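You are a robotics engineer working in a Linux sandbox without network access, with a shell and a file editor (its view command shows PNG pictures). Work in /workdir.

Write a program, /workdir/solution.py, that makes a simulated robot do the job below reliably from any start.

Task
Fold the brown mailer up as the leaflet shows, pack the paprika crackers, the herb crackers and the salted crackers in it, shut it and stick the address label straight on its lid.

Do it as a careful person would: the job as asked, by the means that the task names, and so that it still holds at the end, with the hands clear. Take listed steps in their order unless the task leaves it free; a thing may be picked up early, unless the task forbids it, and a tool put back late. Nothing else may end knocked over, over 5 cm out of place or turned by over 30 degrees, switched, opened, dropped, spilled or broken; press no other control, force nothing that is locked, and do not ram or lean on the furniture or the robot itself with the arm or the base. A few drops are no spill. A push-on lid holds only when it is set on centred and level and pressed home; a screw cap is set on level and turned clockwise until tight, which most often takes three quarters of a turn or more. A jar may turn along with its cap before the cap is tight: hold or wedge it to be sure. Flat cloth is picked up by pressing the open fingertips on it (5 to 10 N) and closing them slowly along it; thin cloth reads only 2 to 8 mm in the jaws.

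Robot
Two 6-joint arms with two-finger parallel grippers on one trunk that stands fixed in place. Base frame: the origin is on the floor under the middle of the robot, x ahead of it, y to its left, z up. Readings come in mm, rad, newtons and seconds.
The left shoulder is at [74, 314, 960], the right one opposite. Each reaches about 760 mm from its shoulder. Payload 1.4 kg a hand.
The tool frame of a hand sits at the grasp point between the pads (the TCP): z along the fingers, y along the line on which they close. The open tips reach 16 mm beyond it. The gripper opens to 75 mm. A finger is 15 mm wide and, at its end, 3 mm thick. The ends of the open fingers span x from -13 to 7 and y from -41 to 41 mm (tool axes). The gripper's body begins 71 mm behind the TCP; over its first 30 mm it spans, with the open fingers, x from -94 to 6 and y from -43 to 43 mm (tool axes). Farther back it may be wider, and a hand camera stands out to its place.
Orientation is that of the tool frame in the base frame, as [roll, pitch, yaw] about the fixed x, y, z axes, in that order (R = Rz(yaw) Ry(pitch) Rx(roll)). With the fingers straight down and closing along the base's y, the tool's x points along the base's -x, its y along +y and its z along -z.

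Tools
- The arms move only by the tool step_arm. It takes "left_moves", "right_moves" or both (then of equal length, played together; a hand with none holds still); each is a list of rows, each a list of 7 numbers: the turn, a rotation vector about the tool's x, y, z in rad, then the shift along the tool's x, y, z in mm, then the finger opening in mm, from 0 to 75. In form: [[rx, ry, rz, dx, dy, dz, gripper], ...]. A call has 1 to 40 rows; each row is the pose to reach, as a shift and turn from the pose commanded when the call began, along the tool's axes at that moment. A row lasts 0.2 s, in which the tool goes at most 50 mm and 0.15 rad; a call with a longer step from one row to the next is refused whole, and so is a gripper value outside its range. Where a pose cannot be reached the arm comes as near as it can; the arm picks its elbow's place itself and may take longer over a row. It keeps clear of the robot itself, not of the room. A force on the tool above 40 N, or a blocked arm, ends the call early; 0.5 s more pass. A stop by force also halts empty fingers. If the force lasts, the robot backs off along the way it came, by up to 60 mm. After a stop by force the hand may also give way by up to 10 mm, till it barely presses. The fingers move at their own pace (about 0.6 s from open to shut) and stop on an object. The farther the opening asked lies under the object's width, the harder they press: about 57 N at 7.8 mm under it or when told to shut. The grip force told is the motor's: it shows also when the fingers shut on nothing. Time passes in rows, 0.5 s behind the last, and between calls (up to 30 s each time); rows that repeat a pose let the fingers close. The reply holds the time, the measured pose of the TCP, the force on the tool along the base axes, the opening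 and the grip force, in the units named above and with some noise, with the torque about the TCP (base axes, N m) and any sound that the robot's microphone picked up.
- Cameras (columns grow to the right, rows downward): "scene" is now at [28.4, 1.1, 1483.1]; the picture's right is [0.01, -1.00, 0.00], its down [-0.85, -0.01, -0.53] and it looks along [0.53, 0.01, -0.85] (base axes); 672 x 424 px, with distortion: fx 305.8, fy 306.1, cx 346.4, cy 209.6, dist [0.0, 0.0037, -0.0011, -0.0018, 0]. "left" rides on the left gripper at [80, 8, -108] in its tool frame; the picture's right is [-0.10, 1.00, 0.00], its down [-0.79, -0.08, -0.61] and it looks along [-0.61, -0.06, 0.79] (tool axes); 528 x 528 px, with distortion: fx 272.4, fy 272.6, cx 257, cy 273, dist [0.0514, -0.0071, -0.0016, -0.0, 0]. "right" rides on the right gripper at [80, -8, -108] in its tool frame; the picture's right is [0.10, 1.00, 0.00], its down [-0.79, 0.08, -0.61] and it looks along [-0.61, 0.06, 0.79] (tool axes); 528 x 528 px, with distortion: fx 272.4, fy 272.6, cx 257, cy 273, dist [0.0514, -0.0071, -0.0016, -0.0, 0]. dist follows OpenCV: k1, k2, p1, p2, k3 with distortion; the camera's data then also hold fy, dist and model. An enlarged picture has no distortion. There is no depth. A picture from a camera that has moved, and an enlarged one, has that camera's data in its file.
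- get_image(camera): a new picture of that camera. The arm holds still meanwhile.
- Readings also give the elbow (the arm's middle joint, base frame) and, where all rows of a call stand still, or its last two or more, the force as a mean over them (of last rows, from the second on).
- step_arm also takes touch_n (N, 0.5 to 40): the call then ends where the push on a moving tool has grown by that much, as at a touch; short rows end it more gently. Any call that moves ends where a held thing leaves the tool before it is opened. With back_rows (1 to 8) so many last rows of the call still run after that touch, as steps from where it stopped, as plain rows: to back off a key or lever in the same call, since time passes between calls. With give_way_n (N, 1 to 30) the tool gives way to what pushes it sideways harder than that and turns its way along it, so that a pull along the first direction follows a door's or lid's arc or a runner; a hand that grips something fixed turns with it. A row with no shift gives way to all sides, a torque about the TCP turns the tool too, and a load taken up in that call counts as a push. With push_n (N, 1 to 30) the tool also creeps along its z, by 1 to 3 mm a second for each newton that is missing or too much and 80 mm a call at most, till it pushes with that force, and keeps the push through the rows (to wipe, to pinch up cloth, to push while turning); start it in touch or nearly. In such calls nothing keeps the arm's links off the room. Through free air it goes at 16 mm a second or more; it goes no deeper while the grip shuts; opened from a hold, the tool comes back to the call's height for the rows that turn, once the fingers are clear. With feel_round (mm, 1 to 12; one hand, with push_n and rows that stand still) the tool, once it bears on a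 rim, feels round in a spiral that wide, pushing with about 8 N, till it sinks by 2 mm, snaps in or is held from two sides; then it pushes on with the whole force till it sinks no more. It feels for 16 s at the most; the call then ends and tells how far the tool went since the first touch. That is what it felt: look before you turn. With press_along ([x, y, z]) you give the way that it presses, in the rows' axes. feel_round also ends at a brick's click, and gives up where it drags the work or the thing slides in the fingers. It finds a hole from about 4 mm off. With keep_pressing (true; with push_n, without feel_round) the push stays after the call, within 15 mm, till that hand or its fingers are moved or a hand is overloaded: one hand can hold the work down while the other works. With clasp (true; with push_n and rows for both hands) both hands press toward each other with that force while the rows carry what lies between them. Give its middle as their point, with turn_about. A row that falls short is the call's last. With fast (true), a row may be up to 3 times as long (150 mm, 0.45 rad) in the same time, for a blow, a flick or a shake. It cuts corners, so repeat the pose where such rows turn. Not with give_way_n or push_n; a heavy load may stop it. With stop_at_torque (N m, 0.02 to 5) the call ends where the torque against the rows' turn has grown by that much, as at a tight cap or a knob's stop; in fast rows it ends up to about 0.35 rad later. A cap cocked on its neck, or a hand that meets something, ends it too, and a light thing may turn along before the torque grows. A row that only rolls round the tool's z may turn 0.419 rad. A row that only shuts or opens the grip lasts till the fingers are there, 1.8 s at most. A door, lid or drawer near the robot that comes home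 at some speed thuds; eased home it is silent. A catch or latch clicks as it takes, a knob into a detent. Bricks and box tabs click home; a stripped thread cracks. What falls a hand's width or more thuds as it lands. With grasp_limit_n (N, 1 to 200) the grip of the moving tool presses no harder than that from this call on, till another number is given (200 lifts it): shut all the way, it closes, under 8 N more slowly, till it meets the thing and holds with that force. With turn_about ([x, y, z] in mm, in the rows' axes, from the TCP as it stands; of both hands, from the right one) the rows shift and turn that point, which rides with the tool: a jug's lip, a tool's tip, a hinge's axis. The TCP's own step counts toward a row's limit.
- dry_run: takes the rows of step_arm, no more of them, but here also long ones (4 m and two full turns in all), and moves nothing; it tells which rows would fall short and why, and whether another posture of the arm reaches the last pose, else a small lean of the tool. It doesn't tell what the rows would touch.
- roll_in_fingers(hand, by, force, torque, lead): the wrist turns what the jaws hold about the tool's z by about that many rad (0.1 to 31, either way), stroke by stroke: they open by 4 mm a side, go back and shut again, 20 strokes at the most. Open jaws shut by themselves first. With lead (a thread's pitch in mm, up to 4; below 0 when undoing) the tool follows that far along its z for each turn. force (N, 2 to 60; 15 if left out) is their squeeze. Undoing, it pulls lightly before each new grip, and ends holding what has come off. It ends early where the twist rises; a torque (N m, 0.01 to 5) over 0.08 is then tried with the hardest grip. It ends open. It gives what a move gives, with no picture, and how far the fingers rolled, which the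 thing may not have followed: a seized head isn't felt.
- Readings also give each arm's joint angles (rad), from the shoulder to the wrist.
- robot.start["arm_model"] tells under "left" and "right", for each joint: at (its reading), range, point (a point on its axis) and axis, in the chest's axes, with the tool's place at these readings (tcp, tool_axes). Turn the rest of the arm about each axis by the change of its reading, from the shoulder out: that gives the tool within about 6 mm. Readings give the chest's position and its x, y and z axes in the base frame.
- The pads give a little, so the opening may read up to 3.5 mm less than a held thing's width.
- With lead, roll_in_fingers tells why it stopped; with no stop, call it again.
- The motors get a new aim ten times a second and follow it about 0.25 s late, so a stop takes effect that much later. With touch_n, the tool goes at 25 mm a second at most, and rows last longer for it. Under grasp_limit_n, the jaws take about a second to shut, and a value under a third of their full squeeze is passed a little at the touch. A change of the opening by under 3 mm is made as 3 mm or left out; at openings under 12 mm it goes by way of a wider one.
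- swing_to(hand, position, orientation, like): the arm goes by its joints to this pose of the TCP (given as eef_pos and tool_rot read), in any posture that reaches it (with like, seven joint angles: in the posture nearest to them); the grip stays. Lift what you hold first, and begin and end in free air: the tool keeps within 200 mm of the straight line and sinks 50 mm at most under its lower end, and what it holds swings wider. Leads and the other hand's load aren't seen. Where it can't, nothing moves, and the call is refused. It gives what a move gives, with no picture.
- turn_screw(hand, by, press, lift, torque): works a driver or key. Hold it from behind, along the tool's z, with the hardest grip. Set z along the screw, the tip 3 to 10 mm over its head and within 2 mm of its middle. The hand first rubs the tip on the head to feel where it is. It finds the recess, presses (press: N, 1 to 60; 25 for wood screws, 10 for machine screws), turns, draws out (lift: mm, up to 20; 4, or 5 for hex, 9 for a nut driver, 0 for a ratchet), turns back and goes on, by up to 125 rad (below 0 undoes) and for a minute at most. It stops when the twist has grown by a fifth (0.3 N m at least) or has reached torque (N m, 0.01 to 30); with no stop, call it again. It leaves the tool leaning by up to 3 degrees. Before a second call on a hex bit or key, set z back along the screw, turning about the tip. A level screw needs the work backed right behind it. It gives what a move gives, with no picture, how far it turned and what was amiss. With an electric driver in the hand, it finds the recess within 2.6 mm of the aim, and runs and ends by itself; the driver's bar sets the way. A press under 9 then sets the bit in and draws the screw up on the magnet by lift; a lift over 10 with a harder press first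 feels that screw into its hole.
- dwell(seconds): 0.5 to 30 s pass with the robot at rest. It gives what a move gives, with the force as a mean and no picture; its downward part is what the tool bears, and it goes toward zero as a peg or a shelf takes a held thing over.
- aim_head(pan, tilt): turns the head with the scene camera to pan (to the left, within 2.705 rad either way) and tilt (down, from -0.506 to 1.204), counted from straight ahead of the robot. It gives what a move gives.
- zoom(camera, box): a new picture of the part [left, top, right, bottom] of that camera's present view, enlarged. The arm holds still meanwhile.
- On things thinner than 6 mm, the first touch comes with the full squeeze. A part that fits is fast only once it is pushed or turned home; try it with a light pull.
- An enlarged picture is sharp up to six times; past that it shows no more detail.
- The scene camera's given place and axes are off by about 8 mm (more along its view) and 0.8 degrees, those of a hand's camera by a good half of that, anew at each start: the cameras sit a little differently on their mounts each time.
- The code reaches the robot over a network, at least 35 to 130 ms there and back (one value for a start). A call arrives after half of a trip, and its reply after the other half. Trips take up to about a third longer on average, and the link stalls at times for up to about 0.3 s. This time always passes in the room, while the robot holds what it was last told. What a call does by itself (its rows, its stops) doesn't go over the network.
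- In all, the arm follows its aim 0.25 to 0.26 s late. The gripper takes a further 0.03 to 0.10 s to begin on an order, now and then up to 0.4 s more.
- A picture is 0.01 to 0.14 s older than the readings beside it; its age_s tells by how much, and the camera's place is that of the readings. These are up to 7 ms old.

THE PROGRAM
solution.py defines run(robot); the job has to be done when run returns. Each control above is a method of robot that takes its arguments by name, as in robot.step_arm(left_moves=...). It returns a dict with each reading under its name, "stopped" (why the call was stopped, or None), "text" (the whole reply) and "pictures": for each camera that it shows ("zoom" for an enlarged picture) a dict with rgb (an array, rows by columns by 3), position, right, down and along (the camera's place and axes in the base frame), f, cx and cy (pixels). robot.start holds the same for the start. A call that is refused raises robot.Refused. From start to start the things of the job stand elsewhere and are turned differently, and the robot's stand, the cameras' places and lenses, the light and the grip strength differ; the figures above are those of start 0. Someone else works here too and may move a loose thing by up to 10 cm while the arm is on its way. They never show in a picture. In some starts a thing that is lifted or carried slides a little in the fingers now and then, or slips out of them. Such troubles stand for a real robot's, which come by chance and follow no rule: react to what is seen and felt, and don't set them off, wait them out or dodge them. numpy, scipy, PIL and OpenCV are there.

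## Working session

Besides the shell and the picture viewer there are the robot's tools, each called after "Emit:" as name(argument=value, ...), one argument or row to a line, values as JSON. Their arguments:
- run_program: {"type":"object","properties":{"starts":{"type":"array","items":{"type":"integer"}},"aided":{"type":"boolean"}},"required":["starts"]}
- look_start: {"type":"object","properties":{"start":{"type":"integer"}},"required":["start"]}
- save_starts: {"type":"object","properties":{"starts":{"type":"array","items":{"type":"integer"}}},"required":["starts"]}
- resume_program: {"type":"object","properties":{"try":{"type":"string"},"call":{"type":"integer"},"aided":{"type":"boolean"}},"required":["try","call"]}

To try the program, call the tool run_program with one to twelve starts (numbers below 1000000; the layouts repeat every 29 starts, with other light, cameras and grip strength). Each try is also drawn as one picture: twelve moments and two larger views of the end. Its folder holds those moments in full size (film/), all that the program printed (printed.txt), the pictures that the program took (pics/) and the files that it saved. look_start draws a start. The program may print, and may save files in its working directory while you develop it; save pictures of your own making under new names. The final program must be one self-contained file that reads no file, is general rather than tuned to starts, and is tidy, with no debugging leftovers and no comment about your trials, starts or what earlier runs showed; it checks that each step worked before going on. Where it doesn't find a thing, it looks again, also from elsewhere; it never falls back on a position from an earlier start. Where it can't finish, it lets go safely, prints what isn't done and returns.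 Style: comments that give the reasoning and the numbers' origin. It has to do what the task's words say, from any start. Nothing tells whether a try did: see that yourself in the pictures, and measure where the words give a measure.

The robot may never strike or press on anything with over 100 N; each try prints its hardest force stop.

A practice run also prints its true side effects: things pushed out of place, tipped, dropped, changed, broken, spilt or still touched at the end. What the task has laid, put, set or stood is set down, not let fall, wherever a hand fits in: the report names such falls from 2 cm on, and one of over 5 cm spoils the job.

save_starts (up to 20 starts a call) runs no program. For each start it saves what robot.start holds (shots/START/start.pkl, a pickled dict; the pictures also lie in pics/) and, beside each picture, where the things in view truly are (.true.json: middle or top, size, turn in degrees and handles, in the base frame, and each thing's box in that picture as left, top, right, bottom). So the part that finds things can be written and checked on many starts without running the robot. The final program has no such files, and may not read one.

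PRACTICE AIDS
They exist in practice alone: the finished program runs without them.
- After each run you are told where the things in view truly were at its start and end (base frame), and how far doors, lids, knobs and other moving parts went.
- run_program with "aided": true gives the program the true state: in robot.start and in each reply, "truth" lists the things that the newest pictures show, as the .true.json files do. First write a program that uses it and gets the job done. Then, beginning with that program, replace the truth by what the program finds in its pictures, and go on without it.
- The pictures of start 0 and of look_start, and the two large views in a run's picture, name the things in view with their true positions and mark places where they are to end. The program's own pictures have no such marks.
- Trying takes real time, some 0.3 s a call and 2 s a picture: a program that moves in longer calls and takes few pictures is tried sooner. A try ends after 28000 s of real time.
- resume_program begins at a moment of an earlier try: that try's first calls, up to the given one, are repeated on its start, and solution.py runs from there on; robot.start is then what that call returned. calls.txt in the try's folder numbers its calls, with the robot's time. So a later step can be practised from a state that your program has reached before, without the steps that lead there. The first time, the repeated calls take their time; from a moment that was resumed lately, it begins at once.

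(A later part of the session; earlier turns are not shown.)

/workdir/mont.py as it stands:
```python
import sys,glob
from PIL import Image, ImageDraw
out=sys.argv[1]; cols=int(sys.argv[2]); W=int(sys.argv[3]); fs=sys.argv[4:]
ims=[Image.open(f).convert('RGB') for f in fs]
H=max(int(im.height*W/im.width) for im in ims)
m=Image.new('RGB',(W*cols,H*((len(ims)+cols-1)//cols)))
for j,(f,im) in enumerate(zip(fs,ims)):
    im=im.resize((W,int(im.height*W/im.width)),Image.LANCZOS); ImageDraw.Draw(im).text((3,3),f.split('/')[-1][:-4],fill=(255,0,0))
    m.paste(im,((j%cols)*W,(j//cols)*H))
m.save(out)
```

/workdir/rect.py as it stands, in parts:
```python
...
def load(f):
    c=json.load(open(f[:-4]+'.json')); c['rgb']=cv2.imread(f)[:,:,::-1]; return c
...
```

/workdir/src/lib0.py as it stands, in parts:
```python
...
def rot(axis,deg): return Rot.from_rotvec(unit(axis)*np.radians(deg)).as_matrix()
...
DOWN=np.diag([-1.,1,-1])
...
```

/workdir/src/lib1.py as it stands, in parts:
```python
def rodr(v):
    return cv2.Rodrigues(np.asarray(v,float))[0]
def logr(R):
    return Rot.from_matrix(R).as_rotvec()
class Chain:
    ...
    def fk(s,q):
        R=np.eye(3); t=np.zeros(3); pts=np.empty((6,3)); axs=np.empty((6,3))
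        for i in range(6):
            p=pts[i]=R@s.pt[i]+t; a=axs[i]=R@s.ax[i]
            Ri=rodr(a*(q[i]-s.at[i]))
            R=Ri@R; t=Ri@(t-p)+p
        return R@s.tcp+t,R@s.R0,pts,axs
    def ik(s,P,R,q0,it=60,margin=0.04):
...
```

View /workdir/pics/a.png

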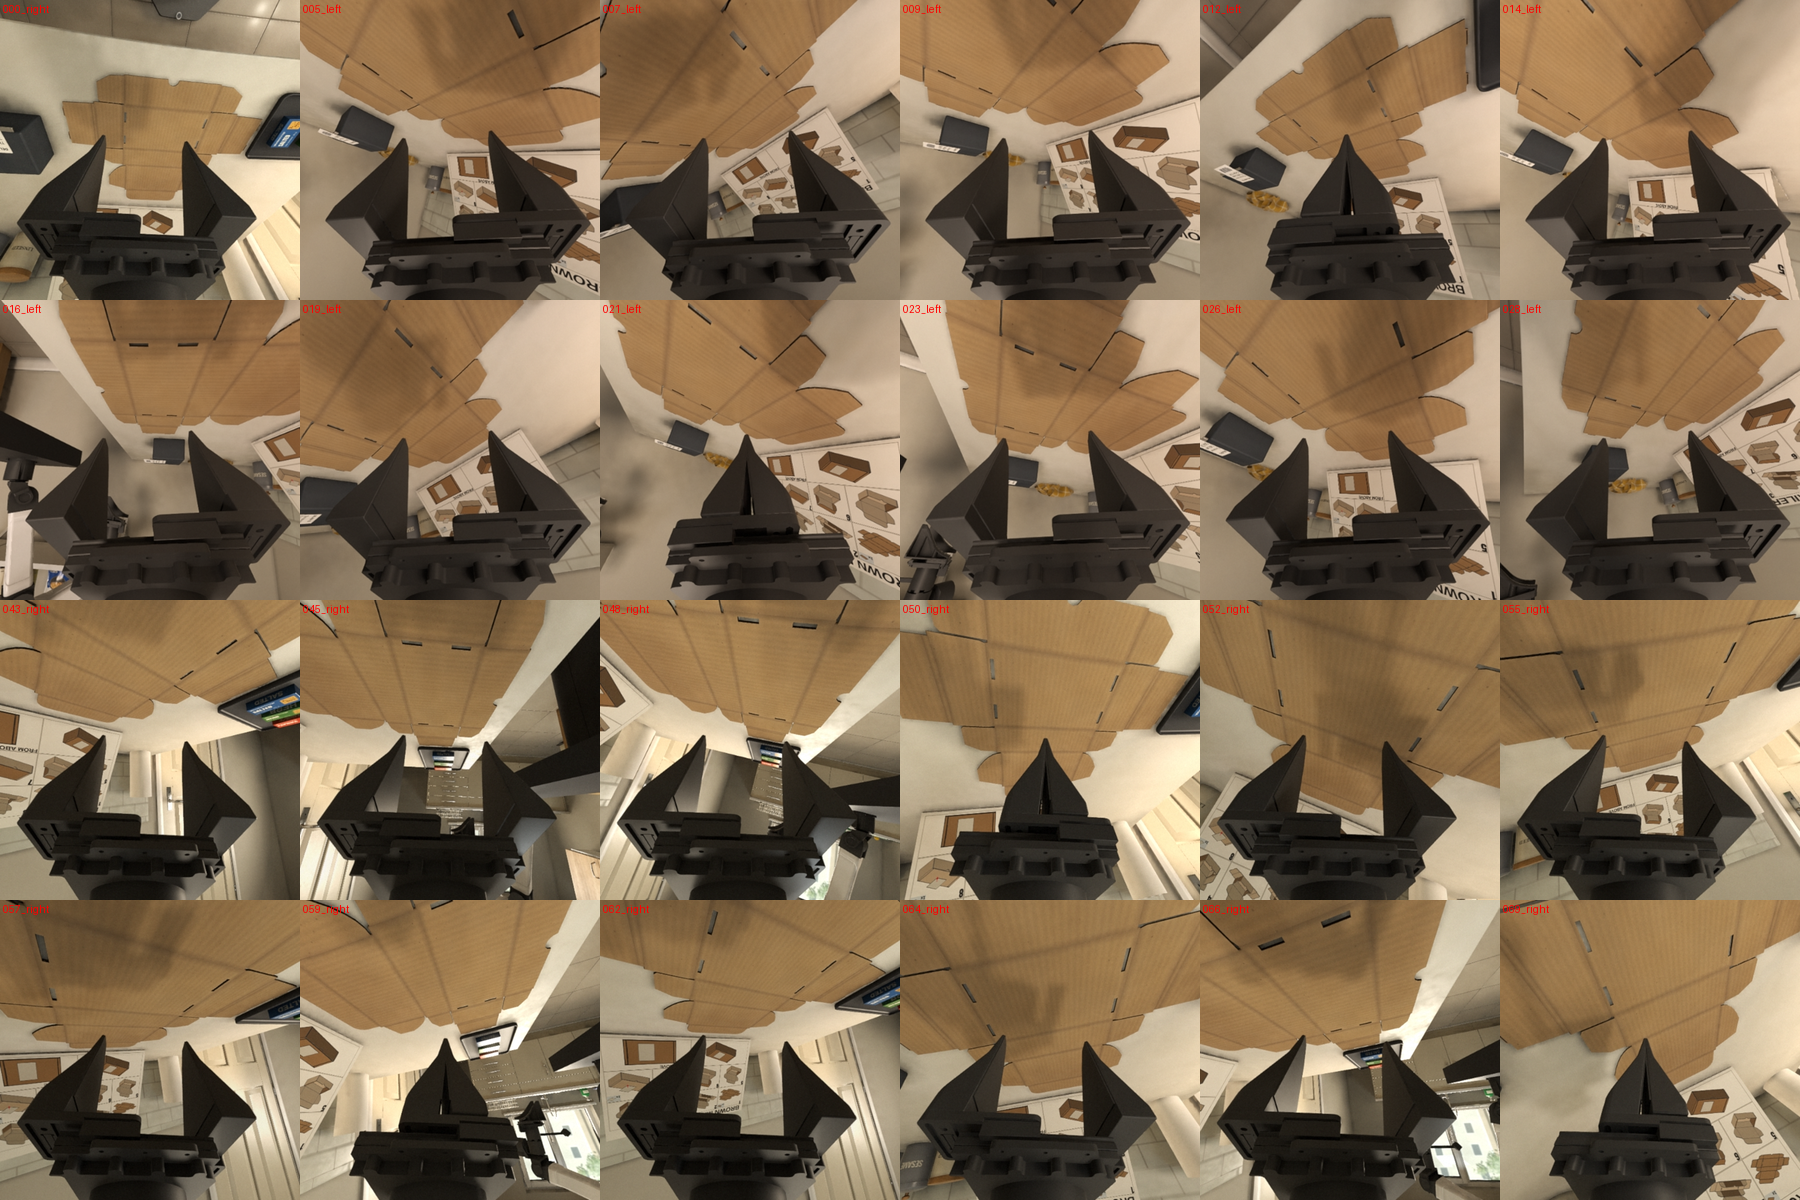

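```bash
cd /workdir; cat > src/vis0.py <<'E'
def mirror(pts): return [(x,-y) for x,y in pts]
HALF=[(-103.5,0),(-104.9,5.2),(-108.6,9),(-114,10.5),(-114,95.5),(-112,96),(-110.3,123.4),(-96.3,147.7),(-62.8,147.7),(-59.3,144.5),
      (-58,144.5),(-58,157.3),(-53.5,157.3),(-50.8,219.6),(-40.5,219.6),(-38.5,222.5),(-20,222.5),(-18,219.6),(18,219.6),(20,222.5),(38.5,222.5),(40.5,219.6),
      (50.8,219.6),(53.5,157.3),(58,157.3),(58,144.5),(59.3,144.5),(62.8,147.7),(96.3,147.7),(110.3,123.4),(112,96),(117,96),(119.5,99),(123.5,105),(131.3,113.3),(147.8,126.4),(163.5,136.1),(200.3,136.1),(217.2,87.7),
      (223.7,87.7),(223.7,82.2),(254.5,82.2),(262.5,80.6),(269.3,76),(273.9,69.2),(275.5,61),(275.5,0)]
OUTLINE=np.array(HALF+mirror(HALF[-2:0:-1]))
def samples(poly,step):
    P=[];N=[]
    for a,b in zip(poly,np.roll(poly,-1,0)):
        L=np.linalg.norm(b-a)
        if L<7: continue
        n=max(1,int((L-4)/step)); d=(b-a)/L
        for k in range(n): P.append(a+d*(2+(L-4)*(k+.5)/n)); N.append([-d[1],d[0]])
    return np.array(P),np.array(N)
class View:
    def __init__(s,pic):
        s.rgb=pic['rgb']; s.P=np.array(pic['position'],float)
        s.R=Rot.from_matrix(np.stack([pic['right'],pic['down'],pic['along']],1)).as_matrix()
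        s.f=np.array([pic['f'],pic.get('fy',pic['f'])]); s.c=np.array([pic['cx'],pic['cy']]); s.dist=pic.get('dist')
    def px(s,d):
        z=np.maximum(d[...,2],1e-3); x=d[...,0]/z; y=d[...,1]/z
        if s.dist is not None:
            k1,k2,p1,p2,k3=s.dist; r2=np.minimum(x*x+y*y,3); g=1+k1*r2+k2*r2*r2+k3*r2**3
            x,y=x*g+2*p1*x*y+p2*(r2+2*x*x), y*g+p1*(r2+2*y*y)+2*p2*x*y
        return np.stack([x,y],-1)*s.f+s.c
    def proj(s,X,P=None,R=None):
        return s.px((X-(s.P if P is None else P))@(s.R if R is None else R))
def bil(im,uv):
    sh=uv.shape[:-1]; u=uv.reshape(sh[0],-1,2).astype(np.float32)
    o=cv2.remap(im,u[...,0],u[...,1],cv2.INTER_LINEAR,borderMode=cv2.BORDER_CONSTANT,borderValue=np.nan)
    return o.reshape(sh+im.shape[2:])
E
cat > cal1.py <<'E'
import sys
exec(open('src/lib0.py').read()+open('src/lib1.py').read()+open('src/vis0.py').read())
from scipy.optimize import least_squares
SP,SN=samples(OUTLINE,6)
def cardness(rgb):
    f=cv2.GaussianBlur(rgb.astype(np.float32),(0,0),0.7)+4
    return np.log(f[...,0]/f[...,2]).astype(np.float32), np.log(f.sum(-1)/3).astype(np.float32)
def fit(v,P,R,prior=(30,8)):
    # P,R: camera in blank frame (top face z=0)
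    c,l=cardness(v.rgb); P0,R0=P.copy(),R.copy()
    X=np.c_[SP,np.zeros(len(SP))]; N=np.c_[SN,np.zeros(len(SP))]
    for reach in (30,24,16,10,6,4,3,3):
        uv=v.proj(X,P,R); t=v.proj(X+np.c_[-SN[:,1],SN[:,0],0*SN[:,0]],P,R)-uv
        n=np.c_[-t[:,1],t[:,0]]; n/=np.linalg.norm(n,axis=1)[:,None]+1e-9
        n*=np.sign(((v.proj(X+N,P,R)-uv)*n).sum(1))[:,None]
        # side seen?
        side=((P-X)*N).sum(1)>0
        ss=np.arange(-reach-3,reach+3.01,0.5)
        g=uv[:,None]+ss[None,:,None]*n[:,None]
        C=bil(c,g); L=bil(l,g)
        w=4
        dC=C[:,:-2*w]-C[:,2*w:]; inside=L[:,:-2*w]
        good=(np.nan_to_num(inside)>np.log(60))&(np.nan_to_num(L[:,2*w:])>inside-0.1)
        sc=np.where(good,np.nan_to_num(dC),0)*np.exp(-0.5*(ss[w:-w]/reach/1.2)**2)
        k=sc.argmax(1); ok=(sc.max(1)>0.2)&((X-P)@R[:,2]>20)&(k>0)&(k<sc.shape[1]-1)
        off=ss[w:-w][k]
        # subpixel: centroid of the luminance rise (bottom edge where the side shows)
        dl=np.nan_to_num(np.gradient(np.exp(L),axis=1)); dc=-np.nan_to_num(np.gradient(C,axis=1))
        win=np.abs(ss[None]-off[:,None])<=2.6
        wc=np.maximum(dc,0)**2*win; wl=np.maximum(dl,0)**2*win
        ww=np.where(side[:,None],wl,wc)
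        off=(ww*ss).sum(1)/(ww.sum(1)+1e-9)
        tgt=uv+off[:,None]*n; ok&=ww.sum(1)>1e-6
        XX=X+np.where(side,-2.8,0)[:,None]*[0,0,1]
        def res(p):
            return np.r_[((v.proj(XX[ok],P+p[:3],rodr(p[3:]/200)@R)-tgt[ok])*n[ok]).sum(1),(P+p[:3]-P0)/prior[0],np.degrees(logr(rodr(p[3:]/200)@R@R0.T))/prior[1]]
        r=least_squares(res,np.zeros(6),loss='cauchy',f_scale=max(0.6,reach/5))
        P=P+r.x[:3]; R=rodr(r.x[3:]/200)@R
    e=r.fun[:-6]; 
    return P,R,e,tgt[ok],r.jac,ok
def truepose(start):
    d={t['name']:t for t in start['truth']}
    return d
if __name__=='__main__':
    out=[]
    for run in sys.argv[1:]:
        st,log=pickle.load(open(run+'/cal.pkl','rb'))
        allt={}
        for h,r in log:
            for t in r['truth']: allt[t['name']]=t
        m=allt['brown mailer']; C=np.array(m['centre']); C[2]=742.8
        dd=np.array(allt['brown mailer left inner wall']['handles'][0])-allt['brown mailer right inner wall']['handles'][0]
        yaw=np.degrees(np.arctan2(-dd[0],dd[1])); Rm=rot([0,0,1],yaw)
        ims=[]
        for h,r in log:
            v=View(list(r['pictures'].values())[0])
            P,R,e,tg,J,ok=fit(v,Rm.T@(v.P-C),Rm.T@v.R)
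            Pw=Rm@P+C; Rw=Rm@R
            sd=np.sqrt(np.diag(np.linalg.inv(J.T@J)))*0.5
            print(h,len(e),'inl %.2f rms %.2f'%((np.abs(e)<1).mean(),np.sqrt(np.mean(np.minimum(e**2,4)))),'dP',Pw-v.P,'dR',np.degrees(logr(Rw@v.R.T)),'sd',sd[:3])
            out.append(dict(run=run,h=h,q=r.get(h+'_joint angles'),P=Pw,R=Rw,Pr=v.P,Rr=v.R,n=len(e),inl=(np.abs(e)<1).mean(),J=J,Rm=Rm,model=st['arm_model'],tcp=r.get(h+'_eef_pos'),rot=r.get(h+'_tool_rot'),grip=r.get(h+'_grip_width')))
            im=v.rgb[:,:,::-1].copy()
            uv=v.proj(np.c_[SP,0*SP[:,0]],P,R)
            for u in uv[np.abs(uv).max(1)<2000]: cv2.circle(im,(int(round(u[0])),int(round(u[1]))),1,(255,0,0),-1)
            ims.append(cv2.resize(im[:300],(440,250)))
        cv2.imwrite('pics/fit.png',np.vstack([np.hstack(ims[1+4*k:5+4*k]) for k in range(8)]))
    pickle.dump(out,open('calout.pkl','wb'))
E
python3 cal1.py runs/005_start0
```

```text
scene 183 inl 1.00 rms 0.18 dP [17.3  1.7 -3. ] dR [-0.6 -0.2  0.3] sd [1.  2.4 1.1]
left 120 inl 1.00 rms 0.23 dP [15.3  6.2 -2.2] dR [ 0.8  1.1 -0.8] sd [0.3 0.7 0.3]
left 90 inl 1.00 rms 0.16 dP [11.4 -4.2 -6.6] dR [-0.2  1.2 -0.1] sd [0.4 0.6 0.4]
left 93 inl 0.99 rms 0.19 dP [ 8.7 -8.9 -6.2] dR [-0.4  1.6 -0.6] sd [1.8 0.9 0.6]
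left 92 inl 1.00 rms 0.22 dP [ 9.  -7.6 -7.1] dR [-0.7  1.3 -0.3] sd [0.2 0.2 0.3]
left 76 inl 1.00 rms 0.17 dP [ 8.1 -7.6 -8.6] dR [-0.   1.6 -0.6] sd [1.4 0.9 0.6]
left 88 inl 1.00 rms 0.10 dP [10.7 -7.7 -6. ] dR [ 0.1  1.7 -0.9] sd [1.5 0.7 0.6]
left 72 inl 1.00 rms 0.16 dP [14.7  1.1 -4.8] dR [ 0.1  1.4 -0.6] sd [0.4 0.5 0.4]
left 107 inl 0.98 rms 0.25 dP [10.1 13.7 -3. ] dR [ 1.   1.2 -0.6] sd [0.3 1.3 0.3]
left 136 inl 0.99 rms 0.26 dP [12.2  7.6 -5.9] dR [-0.   1.1 -0.4] sd [0.2 0.4 0.3]
left 86 inl 1.00 rms 0.14 dP [ 9.6 -4.9 -4.1] dR [ 0.2  1.4 -0.5] sd [1.2 0.6 0.5]
left 108 inl 0.98 rms 0.30 dP [ 7.2 12.9 -7. ] dR [-0.1  1.  -0.9] sd [0.3 0.6 0.3]
left 87 inl 0.97 rms 0.36 dP [10.7 11.4 -5.9] dR [ 0.1  1.4 -0.3] sd [0.3 0.9 0.4]
left 131 inl 1.00 rms 0.22 dP [12.4  1.2 -6.2] dR [-0.4  1.2 -0.5] sd [0.3 0.3 0.3]
left 148 inl 1.00 rms 0.21 dP [12.8 10.6 -3.4] dR [ 0.6  0.9 -1.2] sd [0.3 0.6 0.5]
left 60 inl 1.00 rms 0.12 dP [13.3 -0.6 -8.3] dR [-0.2  1.3 -0.1] sd [0.4 0.8 0.3]
left 97 inl 0.97 rms 0.38 dP [13.8  9.3 -7. ] dR [ 0.5  1.3 -0.5] sd [0.3 0.6 0.3]
right 123 inl 1.00 rms 0.17 dP [-4.5  2.3 -0.1] dR [-1.9  0.8 -2.6] sd [0.2 0.3 0.3]
right 140 inl 1.00 rms 0.26 dP [-4.5  0.5 -3.5] dR [-0.6 -0.3 -2.7] sd [0.2 0.8 0.4]
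right 143 inl 0.99 rms 0.25 dP [-1.   4.4 -5.1] dR [-1.1 -0.3 -2.9] sd [0.1 0.6 0.2]
right 156 inl 0.98 rms 0.35 dP [-4.2 -2.8 -2. ] dR [-0.2 -0.9 -3. ] sd [0.2 0.4 0.4]
right 133 inl 0.98 rms 0.33 dP [ 0.5  7.2 -3.1] dR [-2.3  0.9 -2.4] sd [0.2 0.7 0.4]
right 88 inl 1.00 rms 0.19 dP [-4.9  0.4 -0.7] dR [-1.  -0.4 -2.9] sd [0.4 0.9 0.6]
right 134 inl 0.99 rms 0.34 dP [ 0.1  5.4 -5.6] dR [-2.8 -0.8 -2.5] sd [0.4 0.8 0.3]
right 103 inl 0.99 rms 0.24 dP [ 2.1  2.4 -6.1] dR [-0.6 -1.8 -2.5] sd [0.6 0.9 1. ]
right 120 inl 0.99 rms 0.23 dP [-3.7  2.7 -4.8] dR [-0.2 -0.3 -2.8] sd [0.3 1.5 0.4]
right 115 inl 1.00 rms 0.21 dP [-5.5 -0.8 -2.8] dR [-0.6  0.8 -2.8] sd [0.2 0.5 0.3]
right 108 inl 0.96 rms 0.27 dP [-2.4 -0.2 -4.7] dR [-0.1 -1.7 -2.3] sd [0.3 1.3 0.3]
right 102 inl 0.99 rms 0.22 dP [-5.4 -0.9 -1.8] dR [-1.   0.8 -2.7] sd [0.3 0.4 0.4]
right 147 inl 1.00 rms 0.20 dP [-4.5 -0.6 -0.7] dR [-1.2  0.3 -2.5] sd [0.3 0.4 0.3]
right 116 inl 1.00 rms 0.19 dP [-1.6 -0.4 -5.5] dR [-0.4 -1.8 -2.1] sd [0.3 0.7 0.3]
right 136 inl 0.96 rms 0.36 dP [-4.5 -2.  -1.5] dR [-0.3 -1.7 -2.3] sd [0.3 0.7 0.3]
right 132 inl 1.00 rms 0.24 dP [-1.7  4.9 -5.2] dR [-1.1 -0.3 -2.9] sd [0.2 0.8 0.3]
```

View /workdir/pics/fit.png

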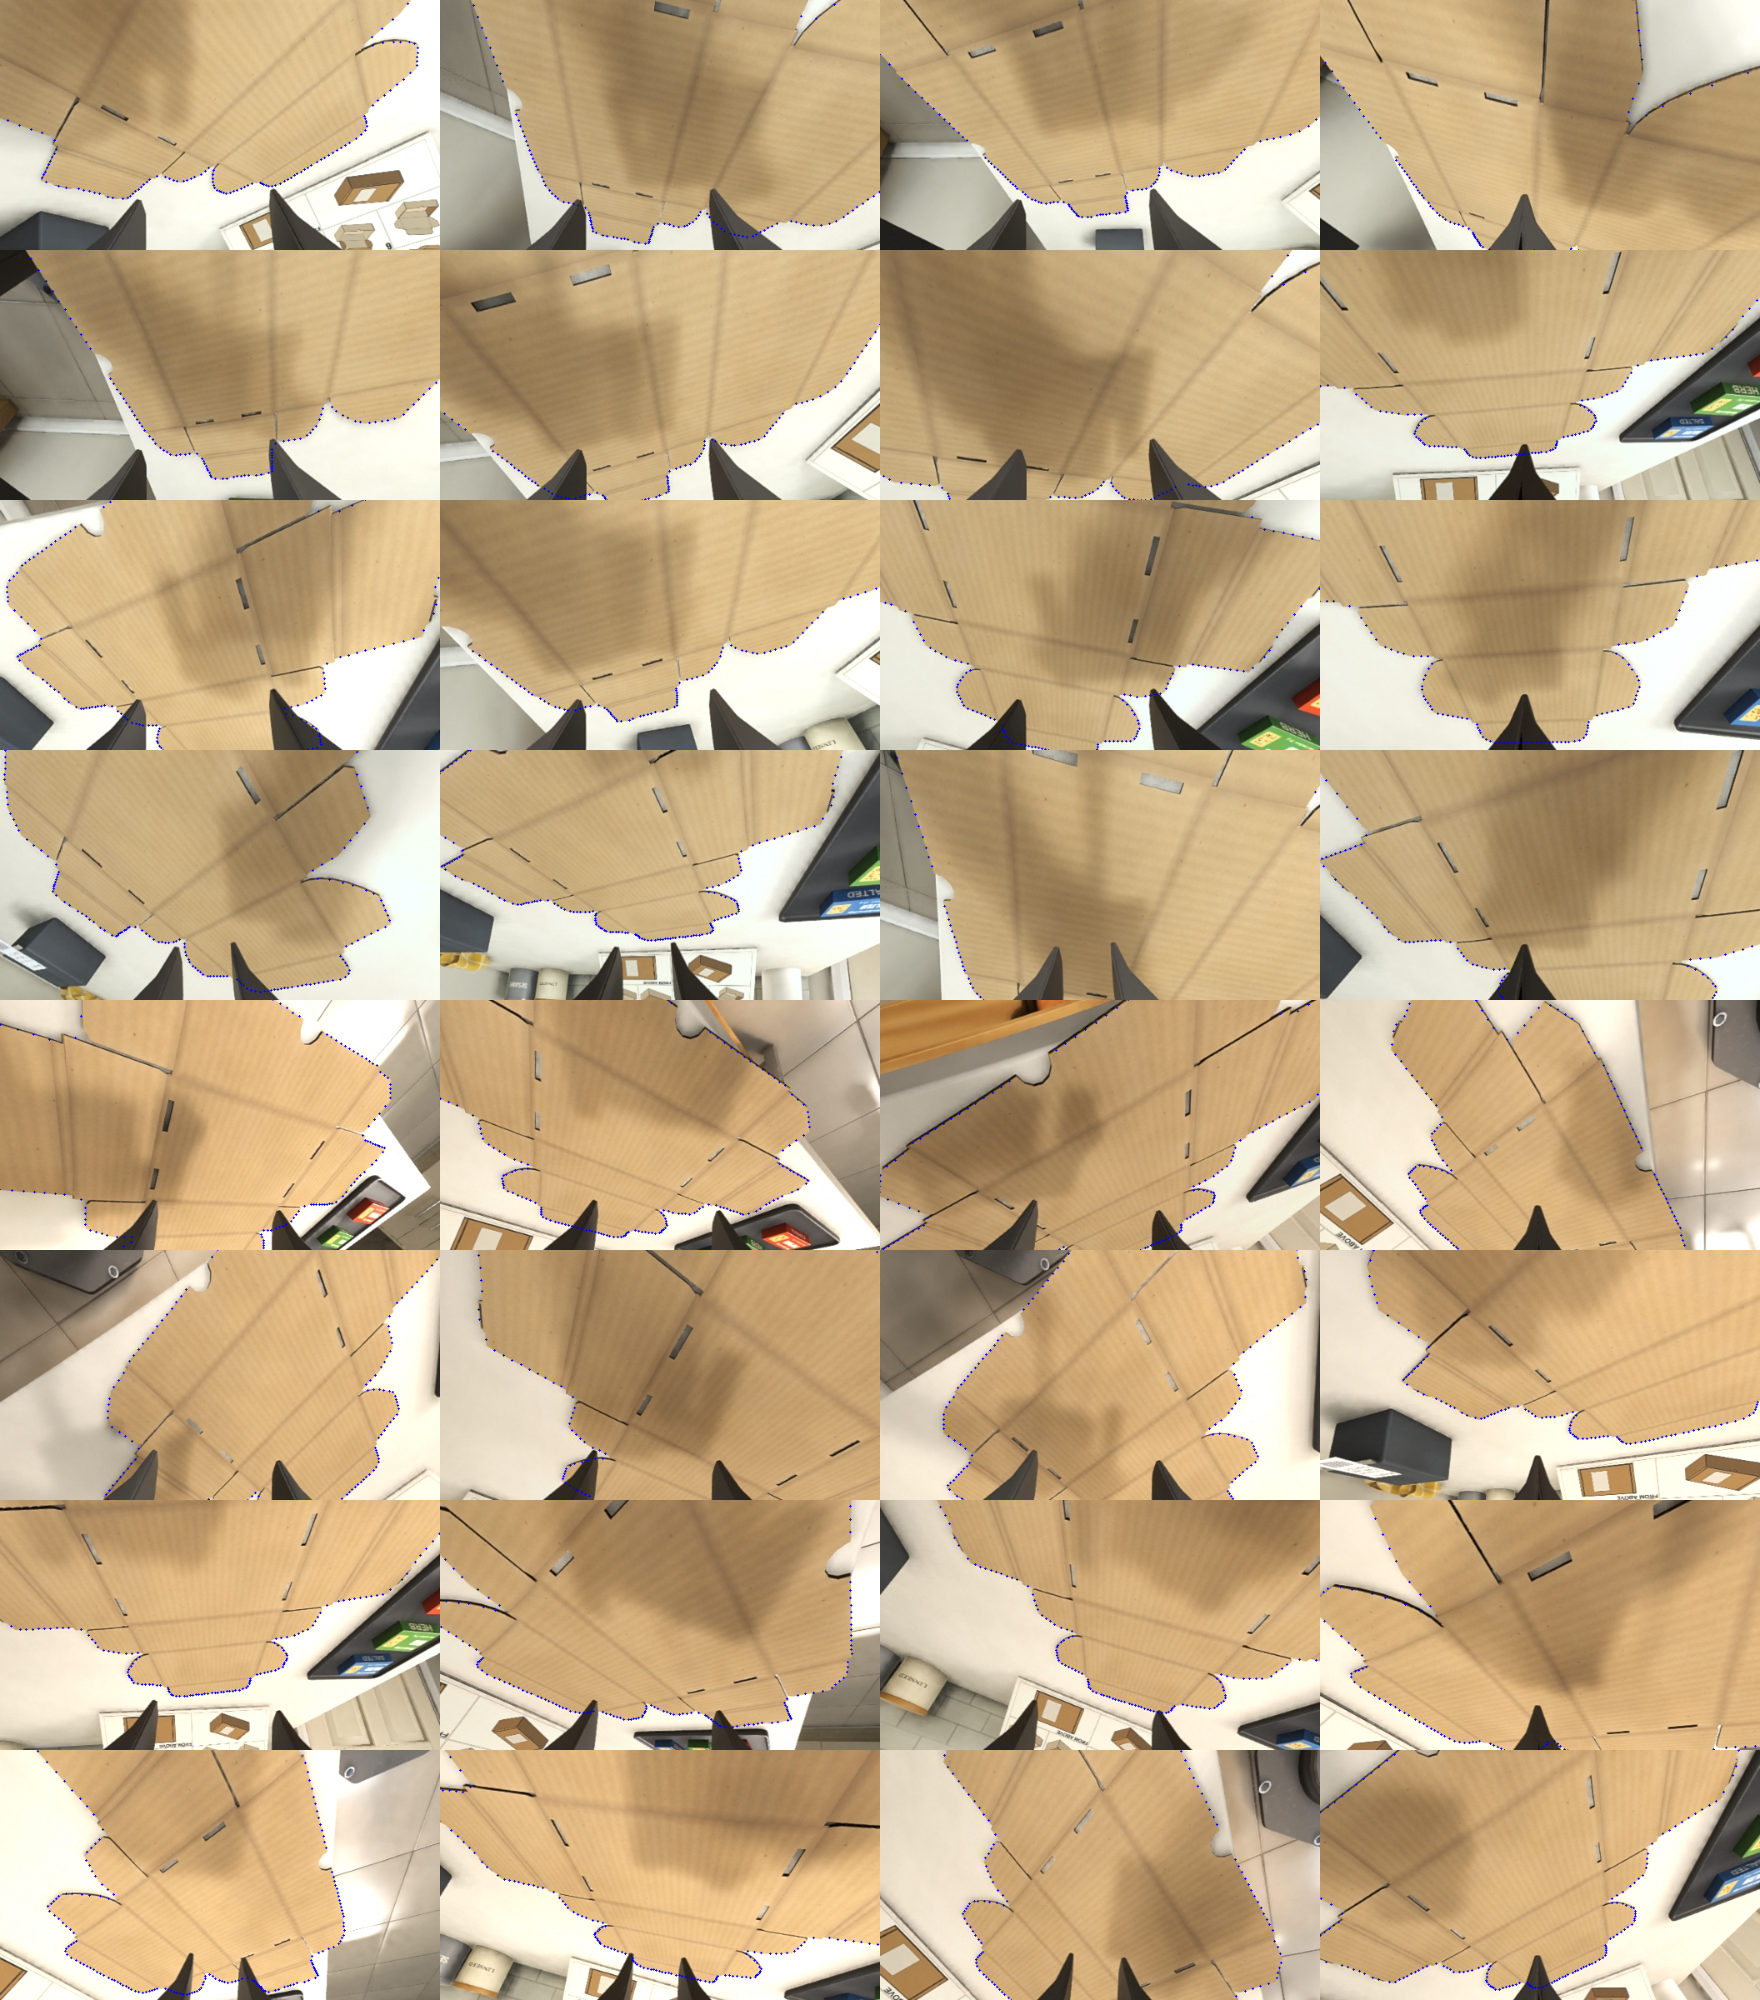

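```bash
cd /workdir; python3 cal1.py runs/005_start0 runs/005_start4 runs/005_start5 | awk '$4<0.93'; cat > cal2.py <<'E'
exec(open('src/lib0.py').read()+open('src/lib1.py').read()+open('src/vis0.py').read())
from scipy.optimize import least_squares
np.set_printoptions(precision=2)
D=pickle.load(open('calout.pkl','rb'))
def grav(ch,q):
    P,R,pts,axs=ch.fk(q)
    com=[(pts[1]+pts[2])/2,(pts[2]+pts[3])/2,(pts[3]+pts[4])/2,pts[5],P+R@[-44,0,-85]]
    ms=[1.5,1.0,0.45,0.4,0.7]
    t=np.zeros(6)
    for j in range(1,6):
        for k in range(j-1,5): t[j]+=np.cross(com[k]-pts[j],[0,0,-9.81*ms[k]])@axs[j]/1000
    return t
for run in sorted(set(d['run'] for d in D)):
  for h in ('left','right'):
    ds=[d for d in D if d['run']==run and d['h']==h and d['inl']>0.93]
    ch=Chain(ds[0]['model'][h],np.array([0,0,960.]))
    for d in ds:
        d['q6']=np.array(d['q'])[ch.idx]; d['g']=grav(ch,d['q6'])
        d['Pt']=np.array(d['tcp']); d['Rt']=Rot.from_euler('xyz',d['rot']).as_matrix()
        d['f']=ch.fk(d['q6'])
        d['mP']=d['Rt'].T@(d['Pr']-d['Pt']); d['mR']=d['Rt'].T@d['Rr']
    print(run,h,len(ds),'fk vs read',np.mean([d['f'][0]-d['Pt'] for d in ds],0),np.std([d['f'][0]-d['Pt'] for d in ds],0),'mount',np.mean([d['mP'] for d in ds],0),np.std([d['mP'] for d in ds],0))
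    for mode in (0,1,2):
        def res(p,raw=False):
            o=[]
            for d in ds:
                dq=np.radians(p[:6]+(p[12:18]*d['g'] if mode>=1 else 0)+(p[18:24]*np.tanh(d['g']/0.05) if mode>=2 else 0))
                P1,R1,_,_=ch.fk(d['q6']+dq); P0,R0=d['f'][:2]
                Rt=R1@R0.T@d['Rt']; Pt=d['Pt']+P1-P0
                Pc=Pt+Rt@(d['mP']+p[6:9]); Rc=Rt@rodr(np.radians(p[9:12]))@d['mR']
                e=np.r_[d['Rm'].T@(Pc-d['P']),200*d['Rm'].T@logr(Rc@d['R'].T)]
                if raw:
                    tip=Rt@([0,0,16]-d['mP'])
                    o.append(np.r_[Pc-d['P']+np.cross(logr(Rc@d['R'].T),tip),np.degrees(logr(Rc@d['R'].T))])
                else:
                    C=np.linalg.inv(d['J'].T@d['J'])*0.5**2+np.eye(6)*0.3**2
                    o.append(np.linalg.solve(np.linalg.cholesky(C),e))
            if raw: return np.array(o)
            return np.r_[np.concatenate(o),p[:6]/3,p[6:9]/4,p[9:12]/0.6,p[12:18]/1,p[18:24]/1]
        r=least_squares(res,np.zeros(24))
        print('  mode',mode,'chi',np.sqrt(np.mean(r.fun**2)).round(2),'off',r.x[:6],'mount',r.x[6:12],'\n        sag',r.x[13:18],'back',r.x[19:],'tip rms',res(r.x,True).std(0))
E
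python3 cal2.py
```

```text
Traceback (most recent call last):
  File "/workdir/cal2.py", line 18, in <module>
    d['q6']=np.array(d['q'])[ch.idx]; d['g']=grav(ch,d['q6'])
            ~~~~~~~~~~~~~~~~^^^^^^^^
IndexError: too many indices for array: array is 0-dimensional, but 1 were indexed
```

```bash
cd /workdir; python3 - <<'E'
import pickle
st,log=pickle.load(open('runs/005_start0/cal.pkl','rb'))
print(log[1][1].keys()); print(log[1][1]['text'])
E
sed -n 1,12p runs/005_start0/printed.txt | cut -c1-150
```

```text
dict_keys(['stopped', 'text', 'taken', 'truth', 'pictures'])
taken
 t=2.8 l at [249.8 525.4 978.7] err [-0.2  5.4 -1.3] rot [0.2 0.1 0. ] F [ 0.4  1.1 -0.1] g 75.0 
 t=2.8 r at [ 249.2 -520.   980.5] err [-0.8  0.   0.5] rot [-0.2  0.2 -0. ] F [-0.7  0.7  0. ] g 75.0 
 t=6.2 l at [424.6 -39.  889. ] err [-2.5  0.1  2.5] rot [-0.7 -0.1 -0.3] F [-0.9  0.5 -0.6] g 75.0 
 t=8.1 l at [480.9  42.7 881.2] err [-2.1 -0.3  4. ] rot [ 0.  -0.8  0.2] F [-4.1  1.5 -0.2] g 75.0 
 t=9.6 l at [487.4  82.4 902.2] err [-2.   0.3 -7.6] rot [0.6 0.8 0.1] F [ 3.3 -1.2  0.2] g 75.0 
 t=11.2 l at [503.9  93.  820.6] err [1.  1.2 0.8] rot [ 0.4 -0.6 -0.7] F [ 0.  -0.6  0. ] g 0.0 
 t=12.4 l at [456.5  -1.3 898.3] err [-1.7 -0.2 -9.7] rot [ 0.4  1.  -0.3] F [ 0.1 -0.7  0.5] g 74.6 
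 t=13.9 l at [468.1  45.1 858.7] err [-1.5 -1.9 -5.1] rot [0.1 0.8 0. ] F [ 1.1 -2.6  0.3] g 74.6 
 t=15.3 l at [481.6  11.3 817.1] err [0.7 0.6 4.6] rot [-0.6 -0.3 -0.2] F [0.1 1.2 0.6] g 74.6 
 t=17.6 l at [418.2   5.1 878.1] err [-1.   1.9 -8.9] rot [ 0.5  1.1 -0.1] F [ 1.2 -0.3 -1.1] g 0.0 
 t=19.2 l at [409.7  71.2 874.7] err [-1.2  1.3 -0.5] rot [ 0.1 -0.3  0.4] F [0.  0.1 0.7] g 75.0 
 t=21.9 l at [465.8   5.  859.7] err [-1.8  4.4  1.3] rot [0.3 0.1 0.8] F [-1.3  0.6  1. ] g 75.0 
```

```bash
cd /workdir; python3 - <<'E'
s=open('cal1.py').read()
s=s.replace("out.append(dict(run=run,","out.append(dict(st={k:v for k,v in st.items() if k!='pictures'},sv=None if h=='scene' else (View(st['pictures'][h]).P,View(st['pictures'][h]).R),run=run,")
open('cal1.py','w').write(s)
s=open('cal2.py').read()
a=s.index("        d['q6']=np.array"); b=s.index("    print(run,h")
s=s[:a]+"""        R0=Rot.from_euler('xyz',d['st'][h+'_tool_rot']).as_matrix(); P0=np.array(d['st'][h+'_eef_pos'])
        d['mP']=R0.T@(d['sv'][0]-P0); d['mR']=R0.T@d['sv'][1]
        d['Rt']=d['Rr']@d['mR'].T; d['Pt']=d['Pr']-d['Rt']@d['mP']
        d['q6'],e=ch.ik(d['Pt'],d['Rt'],[-0.6 if h=='left' else 0.6,1,1,0.8,1.57,0],200,0); d['g']=grav(ch,d['q6'])
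        d['f']=ch.fk(d['q6'])
"""+s[b:]
open('cal2.py','w').write(s)
E
python3 cal1.py runs/005_start0 runs/005_start4 runs/005_start5 | awk '$4<0.93';python3 cal2.py
```

```text
runs/005_start0 left 16 fk vs read [-0.01  0.01 -0.  ] [0.01 0.01 0.  ] mount [  79.49    8.37 -108.12] [0. 0. 0.]
  mode 0 chi 1.9 off [-0.52  0.53 -0.27  1.01 -0.7  -1.1 ] mount [-10.19   5.63   7.84   0.36  -0.16  -0.26] 
        sag [0. 0. 0. 0. 0.] back [0. 0. 0. 0. 0.] tip rms [0.91 1.33 1.02 0.15 0.16 0.21]
  mode 1 chi 1.74 off [-0.48  1.06 -3.23  1.12 -0.61 -1.06] mount [-9.77  5.83  7.6   0.42 -0.16 -0.27] 
        sag [-0.03  0.47  0.1  -0.33 -0.  ] back [0. 0. 0. 0. 0.] tip rms [0.82 1.24 0.75 0.18 0.16 0.22]
  mode 2 chi 1.71 off [-0.48  0.95 -2.88  0.93 -0.63 -1.06] mount [-9.9   5.81  7.65  0.43 -0.22 -0.27] 
        sag [-0.03  0.47  0.1  -0.9  -0.  ] back [ 0.11 -0.32  0.22  0.18 -0.04] tip rms [0.82 1.21 0.77 0.18 0.16 0.21]
runs/005_start0 right 16 fk vs read [-0. -0. -0.] [0.01 0.   0.  ] mount [  79.81   -7.83 -107.69] [0. 0. 0.]
  mode 0 chi 1.66 off [ 0.3   0.35 -0.16  0.62  2.    2.43] mount [ 2.11 -1.44  1.42 -0.03 -0.56  0.16] 
        sag [0. 0. 0. 0. 0.] back [0. 0. 0. 0. 0.] tip rms [0.93 0.93 0.59 0.2  0.1  0.21]
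  mode 1 chi 1.51 off [ 0.32  0.57 -0.57  0.51  2.02  2.45] mount [ 2.43 -1.51  1.92 -0.05 -0.58  0.16] 
        sag [-0.02  0.05  0.46 -0.07 -0.02] back [0. 0. 0. 0. 0.] tip rms [0.63 0.9  0.4  0.2  0.1  0.21]
  mode 2 chi 1.49 off [ 0.32  0.53 -0.59  0.52  2.01  2.45] mount [ 2.43 -1.54  1.97 -0.04 -0.6   0.17] 
        sag [-0.02  0.06  0.45 -0.66 -0.02] back [ 0.06 -0.07  0.01  0.15 -0.48] tip rms [0.58 0.91 0.41 0.18 0.11 0.21]
runs/005_start4 left 16 fk vs read [-0.01  0.   -0.  ] [0.01 0.   0.  ] mount [  79.84    6.76 -108.18] [0. 0. 0.]
  mode 0 chi 1.86 off [-1.46  0.04  0.58  0.41 -2.63 -2.44] mount [-0.8  -3.71 -0.82  0.53  0.19  0.28] 
        sag [0. 0. 0. 0. 0.] back [0. 0. 0. 0. 0.] tip rms [0.86 1.05 0.97 0.14 0.17 0.29]
  mode 1 chi 1.82 off [-1.47  0.32  0.39  0.3  -2.65 -2.44] mount [-0.44 -3.78 -1.39  0.54  0.23  0.28] 
        sag [-0.02  0.01  0.09 -0.61  0.02] back [0. 0. 0. 0. 0.] tip rms [0.81 1.01 0.99 0.14 0.15 0.3 ]
  mode 2 chi 1.81 off [-1.47  0.29  0.34  0.32 -2.66 -2.44] mount [-0.44 -3.79 -1.4   0.54  0.23  0.28] 
        sag [-0.02  0.01  0.09 -0.43  0.02] back [ 0.03  0.04 -0.02 -0.04  0.48] tip rms [0.81 1.   0.99 0.14 0.15 0.3 ]
runs/005_start4 right 16 fk vs read [-0. -0. -0.] [0. 0. 0.] mount [  79.74   -7.7  -107.63] [0. 0. 0.]
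  mode 0 chi 1.38 off [ 0.32 -0.19  0.49 -0.09  1.08  2.01] mount [ 4.1  -4.75 -2.55 -0.1   0.19  0.3 ] 
        sag [0. 0. 0. 0. 0.] back [0. 0. 0. 0. 0.] tip rms [0.78 0.74 0.57 0.13 0.14 0.2 ]
  mode 1 chi 1.22 off [ 0.3  -1.14  1.04 -0.05  1.03  1.99] mount [ 4.32 -4.61 -0.31 -0.04  0.11  0.29] 
        sag [ 0.06 -0.09  0.35  0.71 -0.  ] back [0. 0. 0. 0. 0.] tip rms [0.79 0.67 0.25 0.08 0.12 0.2 ]
  mode 2 chi 1.22 off [ 0.3  -1.03  0.94 -0.04  1.03  1.99] mount [ 4.32 -4.61 -0.31 -0.04  0.11  0.29] 
        sag [ 0.06 -0.09  0.35  0.68 -0.  ] back [-0.11  0.1  -0.    0.01 -0.03] tip rms [0.79 0.67 0.25 0.08 0.12 0.2 ]
runs/005_start5 left 16 fk vs read [-0.01  0.01 -0.  ] [0.01 0.01 0.  ] mount [  79.21    7.27 -108.27] [0. 0. 0.]
  mode 0 chi 2.17 off [ 0.04  0.8  -0.9   2.54  2.48 -0.27] mount [-6.36 -0.    3.65 -0.07  0.12 -0.01] 
        sag [0. 0. 0. 0. 0.] back [0. 0. 0. 0. 0.] tip rms [1.1  1.52 1.1  0.17 0.15 0.2 ]
  mode 1 chi 2.06 off [ 0.05  1.16  0.22  2.42  2.49 -0.25] mount [-5.88  0.06  4.58 -0.05 -0.02 -0.01] 
        sag [-0.03 -0.25  0.6   0.49 -0.01] back [0. 0. 0. 0. 0.] tip rms [1.02 1.45 0.93 0.2  0.18 0.15]
  mode 2 chi 2.06 off [ 0.05  1.04  0.18  2.17  2.51 -0.25] mount [-5.82  0.04  4.6  -0.04  0.   -0.01] 
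        sag [-0.03 -0.25  0.62  0.18 -0.01] back [ 0.12  0.02  0.24  0.07 -0.13] tip rms [1.   1.45 0.93 0.2  0.19 0.15]
runs/005_start5 right 16 fk vs read [-0. -0.  0.] [0.01 0.   0.01] mount [  79.8    -7.96 -107.75] [0. 0. 0.]
  mode 0 chi 2.57 off [-0.68 -1.21  1.89 -2.36 -2.12 -1.33] mount [ 4.55  1.15 -4.3   0.09 -0.25 -0.12] 
        sag [0. 0. 0. 0. 0.] back [0. 0. 0. 0. 0.] tip rms [1.49 1.16 2.11 0.14 0.09 0.19]
  mode 1 chi 1.69 off [-0.65 -3.56  2.11 -1.94 -2.04 -1.35] mount [ 5.2   0.17 -0.44 -0.09 -0.42 -0.08] 
        sag [ 0.19 -0.07  0.65  0.7  -0.01] back [0. 0. 0. 0. 0.] tip rms [0.96 1.18 0.61 0.15 0.2  0.21]
  mode 2 chi 1.64 off [-0.64 -3.24  1.97 -1.84 -1.97 -1.31] mount [ 5.35  0.22 -0.61 -0.14 -0.31 -0.08] 
        sag [ 0.19 -0.08  0.66 -0.47 -0.01] back [-0.36  0.22 -0.21  0.25 -0.23] tip rms [0.9  1.17 0.62 0.14 0.21 0.19]
```

```bash
cd /workdir; cat > src/lib2.py <<'E'
LOG=open('log.txt','w')
def log(*a): print(*a,file=LOG,flush=True)
TIP=np.array([0,0,16.])
class Bot:
    """waypoints are (tip position, R, grip) in the mailer frame (origin on the table)"""
    def __init__(s,robot,model,off,M):
        s.r=robot; s.last=robot.start; s.M=M; s.off={h:np.radians(off[h]) for h in off}; s.n=0
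        s.ch={h:Chain(model[h],np.array([0,0,960.])) for h in off}
        s.qc={}; s.grip={}; s.cmd={}
        for h in off: s.sync(h); s.grip[h]=s.last[h+'_grip_width']
    def q(s,h):
        P,R=np.array(s.last[h+'_eef_pos']),Rot.from_euler('xyz',s.last[h+'_tool_rot']).as_matrix()
        return s.ch[h].ik(P,R,np.array(s.last[h+'_joint angles'])[s.ch[h].idx],margin=-0.1)[0]
    def sync(s,h): s.qc[h]=s.q(h)
    def true(s,h,q):
        P,R,_,_=s.ch[h].fk(q+s.off[h]); C,Rm=s.M
        return Rm.T@(P+R@TIP-C),Rm.T@R
    def pose(s,h): return s.true(h,s.q(h))
    def aim(s,h): return s.true(h,s.qc[h])
    def solve(s,h,P,R,q):
        C,Rm=s.M; Rw=Rm@R
        q,e=s.ch[h].ik(C+Rm@P-Rw@TIP,Rw,q+s.off[h],margin=0.02)
        if e>2e-3: raise RuntimeError(f'unreachable {h} {P} {q} {e}')
        return q-s.off[h]
    def path(s,h,way,v=40,w=0.14):
        P,R=s.aim(h); out=[]; g=s.grip[h]; q=s.qc[h]
        for wp in way:
            P1=P if wp[0] is None else np.asarray(wp[0],float); R1=R if len(wp)<2 or wp[1] is None else wp[1]
            if len(wp)>2 and wp[2] is not None: g=wp[2]
            rv=logr(R.T@R1)
            n=max(1,int(np.ceil(max(np.linalg.norm(P1-P)/v,np.linalg.norm(rv)/w))))
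            for k in range(1,n+1):
                q=s.solve(h,P+(P1-P)*k/n,R@rodr(rv*k/n),q); out.append((q,g))
            P,R=P1,R1
        return out
    def swing(s,h,P,R,q0=None):
        q=s.solve(h,np.asarray(P,float),R,s.qc[h] if q0 is None else np.array(q0)); P,R,_,_=s.ch[h].fk(q)
        s.last=s.r.swing_to(hand=h,position=P.tolist(),orientation=Rot.from_matrix(R).as_euler('xyz').tolist(),like=np.insert(q,2,0).tolist()); s.n+=1
        s.qc[h]=q; log(s.n,'swing',h,s.pose(h)[0],s.last['stopped'] or '')
    def go(s,left=None,right=None,v=40,w=0.14,tag='',**kw):
        ps={h:s.path(h,wy,v,w) for h,wy in (('left',left),('right',right)) if wy}
        n=max(len(p) for p in ps.values())
        for h in ps: ps[h]+= [ps[h][-1]]*(n-len(ps[h]))
        for a in range(0,n,40):
            args={}
            for h,p in ps.items():
                P,R,_,_=s.ch[h].fk(s.qc[h]); rows=[]
                for q,g in p[a:a+40]:
                    p1,r1,_,_=s.ch[h].fk(q); rows.append([*map(float,logr(R.T@r1)),*map(float,R.T@(p1-P)),float(g)])
                args[h+'_moves']=rows
            s.last=s.r.step_arm(**args,**kw); s.n+=1
            for h,p in ps.items(): s.qc[h],s.grip[h]=p[a:a+40][-1]
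            if s.last['stopped']:
                for h in ps: s.sync(h)
                break
        extra=[l for l in s.last['text'].split('\n') if not l.startswith(('left','right','time','chest','head'))]
        for h in ps:
            P,R=s.pose(h); q,r=s.true(h,ps[h][-1][0])
            log(s.n,f"{tag} t={s.last['time']:.1f} {h[0]} at",P,'err',P-q,'F',s.M[1].T@s.last[h+'_ft_force'],'g',s.last[h+'_grip_width'],*extra)
        return s.last
    def look(s,tag='',cam='scene',c=(30,0,40),half=200):
        if cam=='scene':
            v=s.scene; u=v.proj(s.M[0]+s.M[1]@np.array(c,float)); k=half*0.36
            r=s.r.zoom(camera='scene',box=[float(x) for x in (u[0]-k,u[1]-k*.63,u[0]+k,u[1]+k*.63)])
        else: r=s.r.get_image(camera=cam)
        s.n+=1
        Image.fromarray(list(r['pictures'].values())[0]['rgb']).save(f'v{s.n:03d}_{tag}.png')
        o=[]
        for t in r.get('truth',[]):
            if 'now' in t: o.append(''.join(w[0] for w in t['name'].split()[2:])+'=%.0f'%t['now'])
            elif t['name']=='brown mailer': o.append('box '+str(s.M[1].T@(np.array(t['centre'])-s.M[0]))+' yaw %s tilt %s'%(t['yaw'],t['tilt']))
        log(s.n,'   LOOK',tag,*sorted(o))
from PIL import Image
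def bot0(robot):
    st=pickle.load(open('/workdir/shots/0/start.pkl','rb'))
    b=Bot(robot,st['arm_model'],{'left':[-0.52,0.53,-0.27,1.01,-0.7,-1.1],'right':[0.3,0.35,-0.16,0.62,2.0,2.43]},(np.array([451,-2,740.]),rot([0,0,1],13.3)))
    b.scene=View(st['pictures']['scene'])
    return b
E
cat > src/e3.py <<'E'
def run(robot):
    b=bot0(robot)
    RL=rot([1,0,0],-20)@rot([0,0,1],-45)@DOWN
    RR=rot([1,0,0],25)@DOWN
    b.swing('left',[0,40,90],RL); b.swing('right',[0,-235,80],RR)
    b.go(left=[([0,40,15],RL,0)],right=[([0,-235,12],RR,0)])
    b.go(left=[([0,40,-15],RL,0)],v=4,touch_n=4)
    b.go(left=[(None,)]*4,push_n=12,keep_pressing=True)
    b.go(right=[([0,-235,-15],RR,0)],v=4,touch_n=3)
    b.look('down',c=(0,-200,0),half=100)
    z=b.pose('right')[0][2]
    b.go(right=[([0,-224,z-2],RR,0)],v=4)
    b.go(right=[([0,-216,z-2],RR,0)],v=4)
    b.go(right=[([0,-210,z-2],RR,0)],v=4)
    b.look('push',c=(0,-200,0),half=100)
    for a in (5,10,20,40,60):
        b.go(right=[([0,-98-112*np.cos(np.radians(a)),z+112*np.sin(np.radians(a))],RR,0)],v=6)
        b.look('arc%d'%a,c=(0,-120,40))
    b.go(right=[([0,-240,110],RR,0)],v=20)
    b.look('free',c=(0,-120,40))
E
cat > mk.sh <<'E'
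cat src/lib0.py src/lib1.py src/vis0.py src/lib2.py src/$1.py > solution.py
E
cat > sh.sh <<'E'
d=$(ls -dt runs/* | head -1); echo $d; cat $d/log.txt | cut -c1-260; tail -3 $d/printed.txt; python3 mont.py pics/a.png ${1:-4} ${2:-480} $d/v*.png; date
E
bash mk.sh e3
```

```text
(no output)
```

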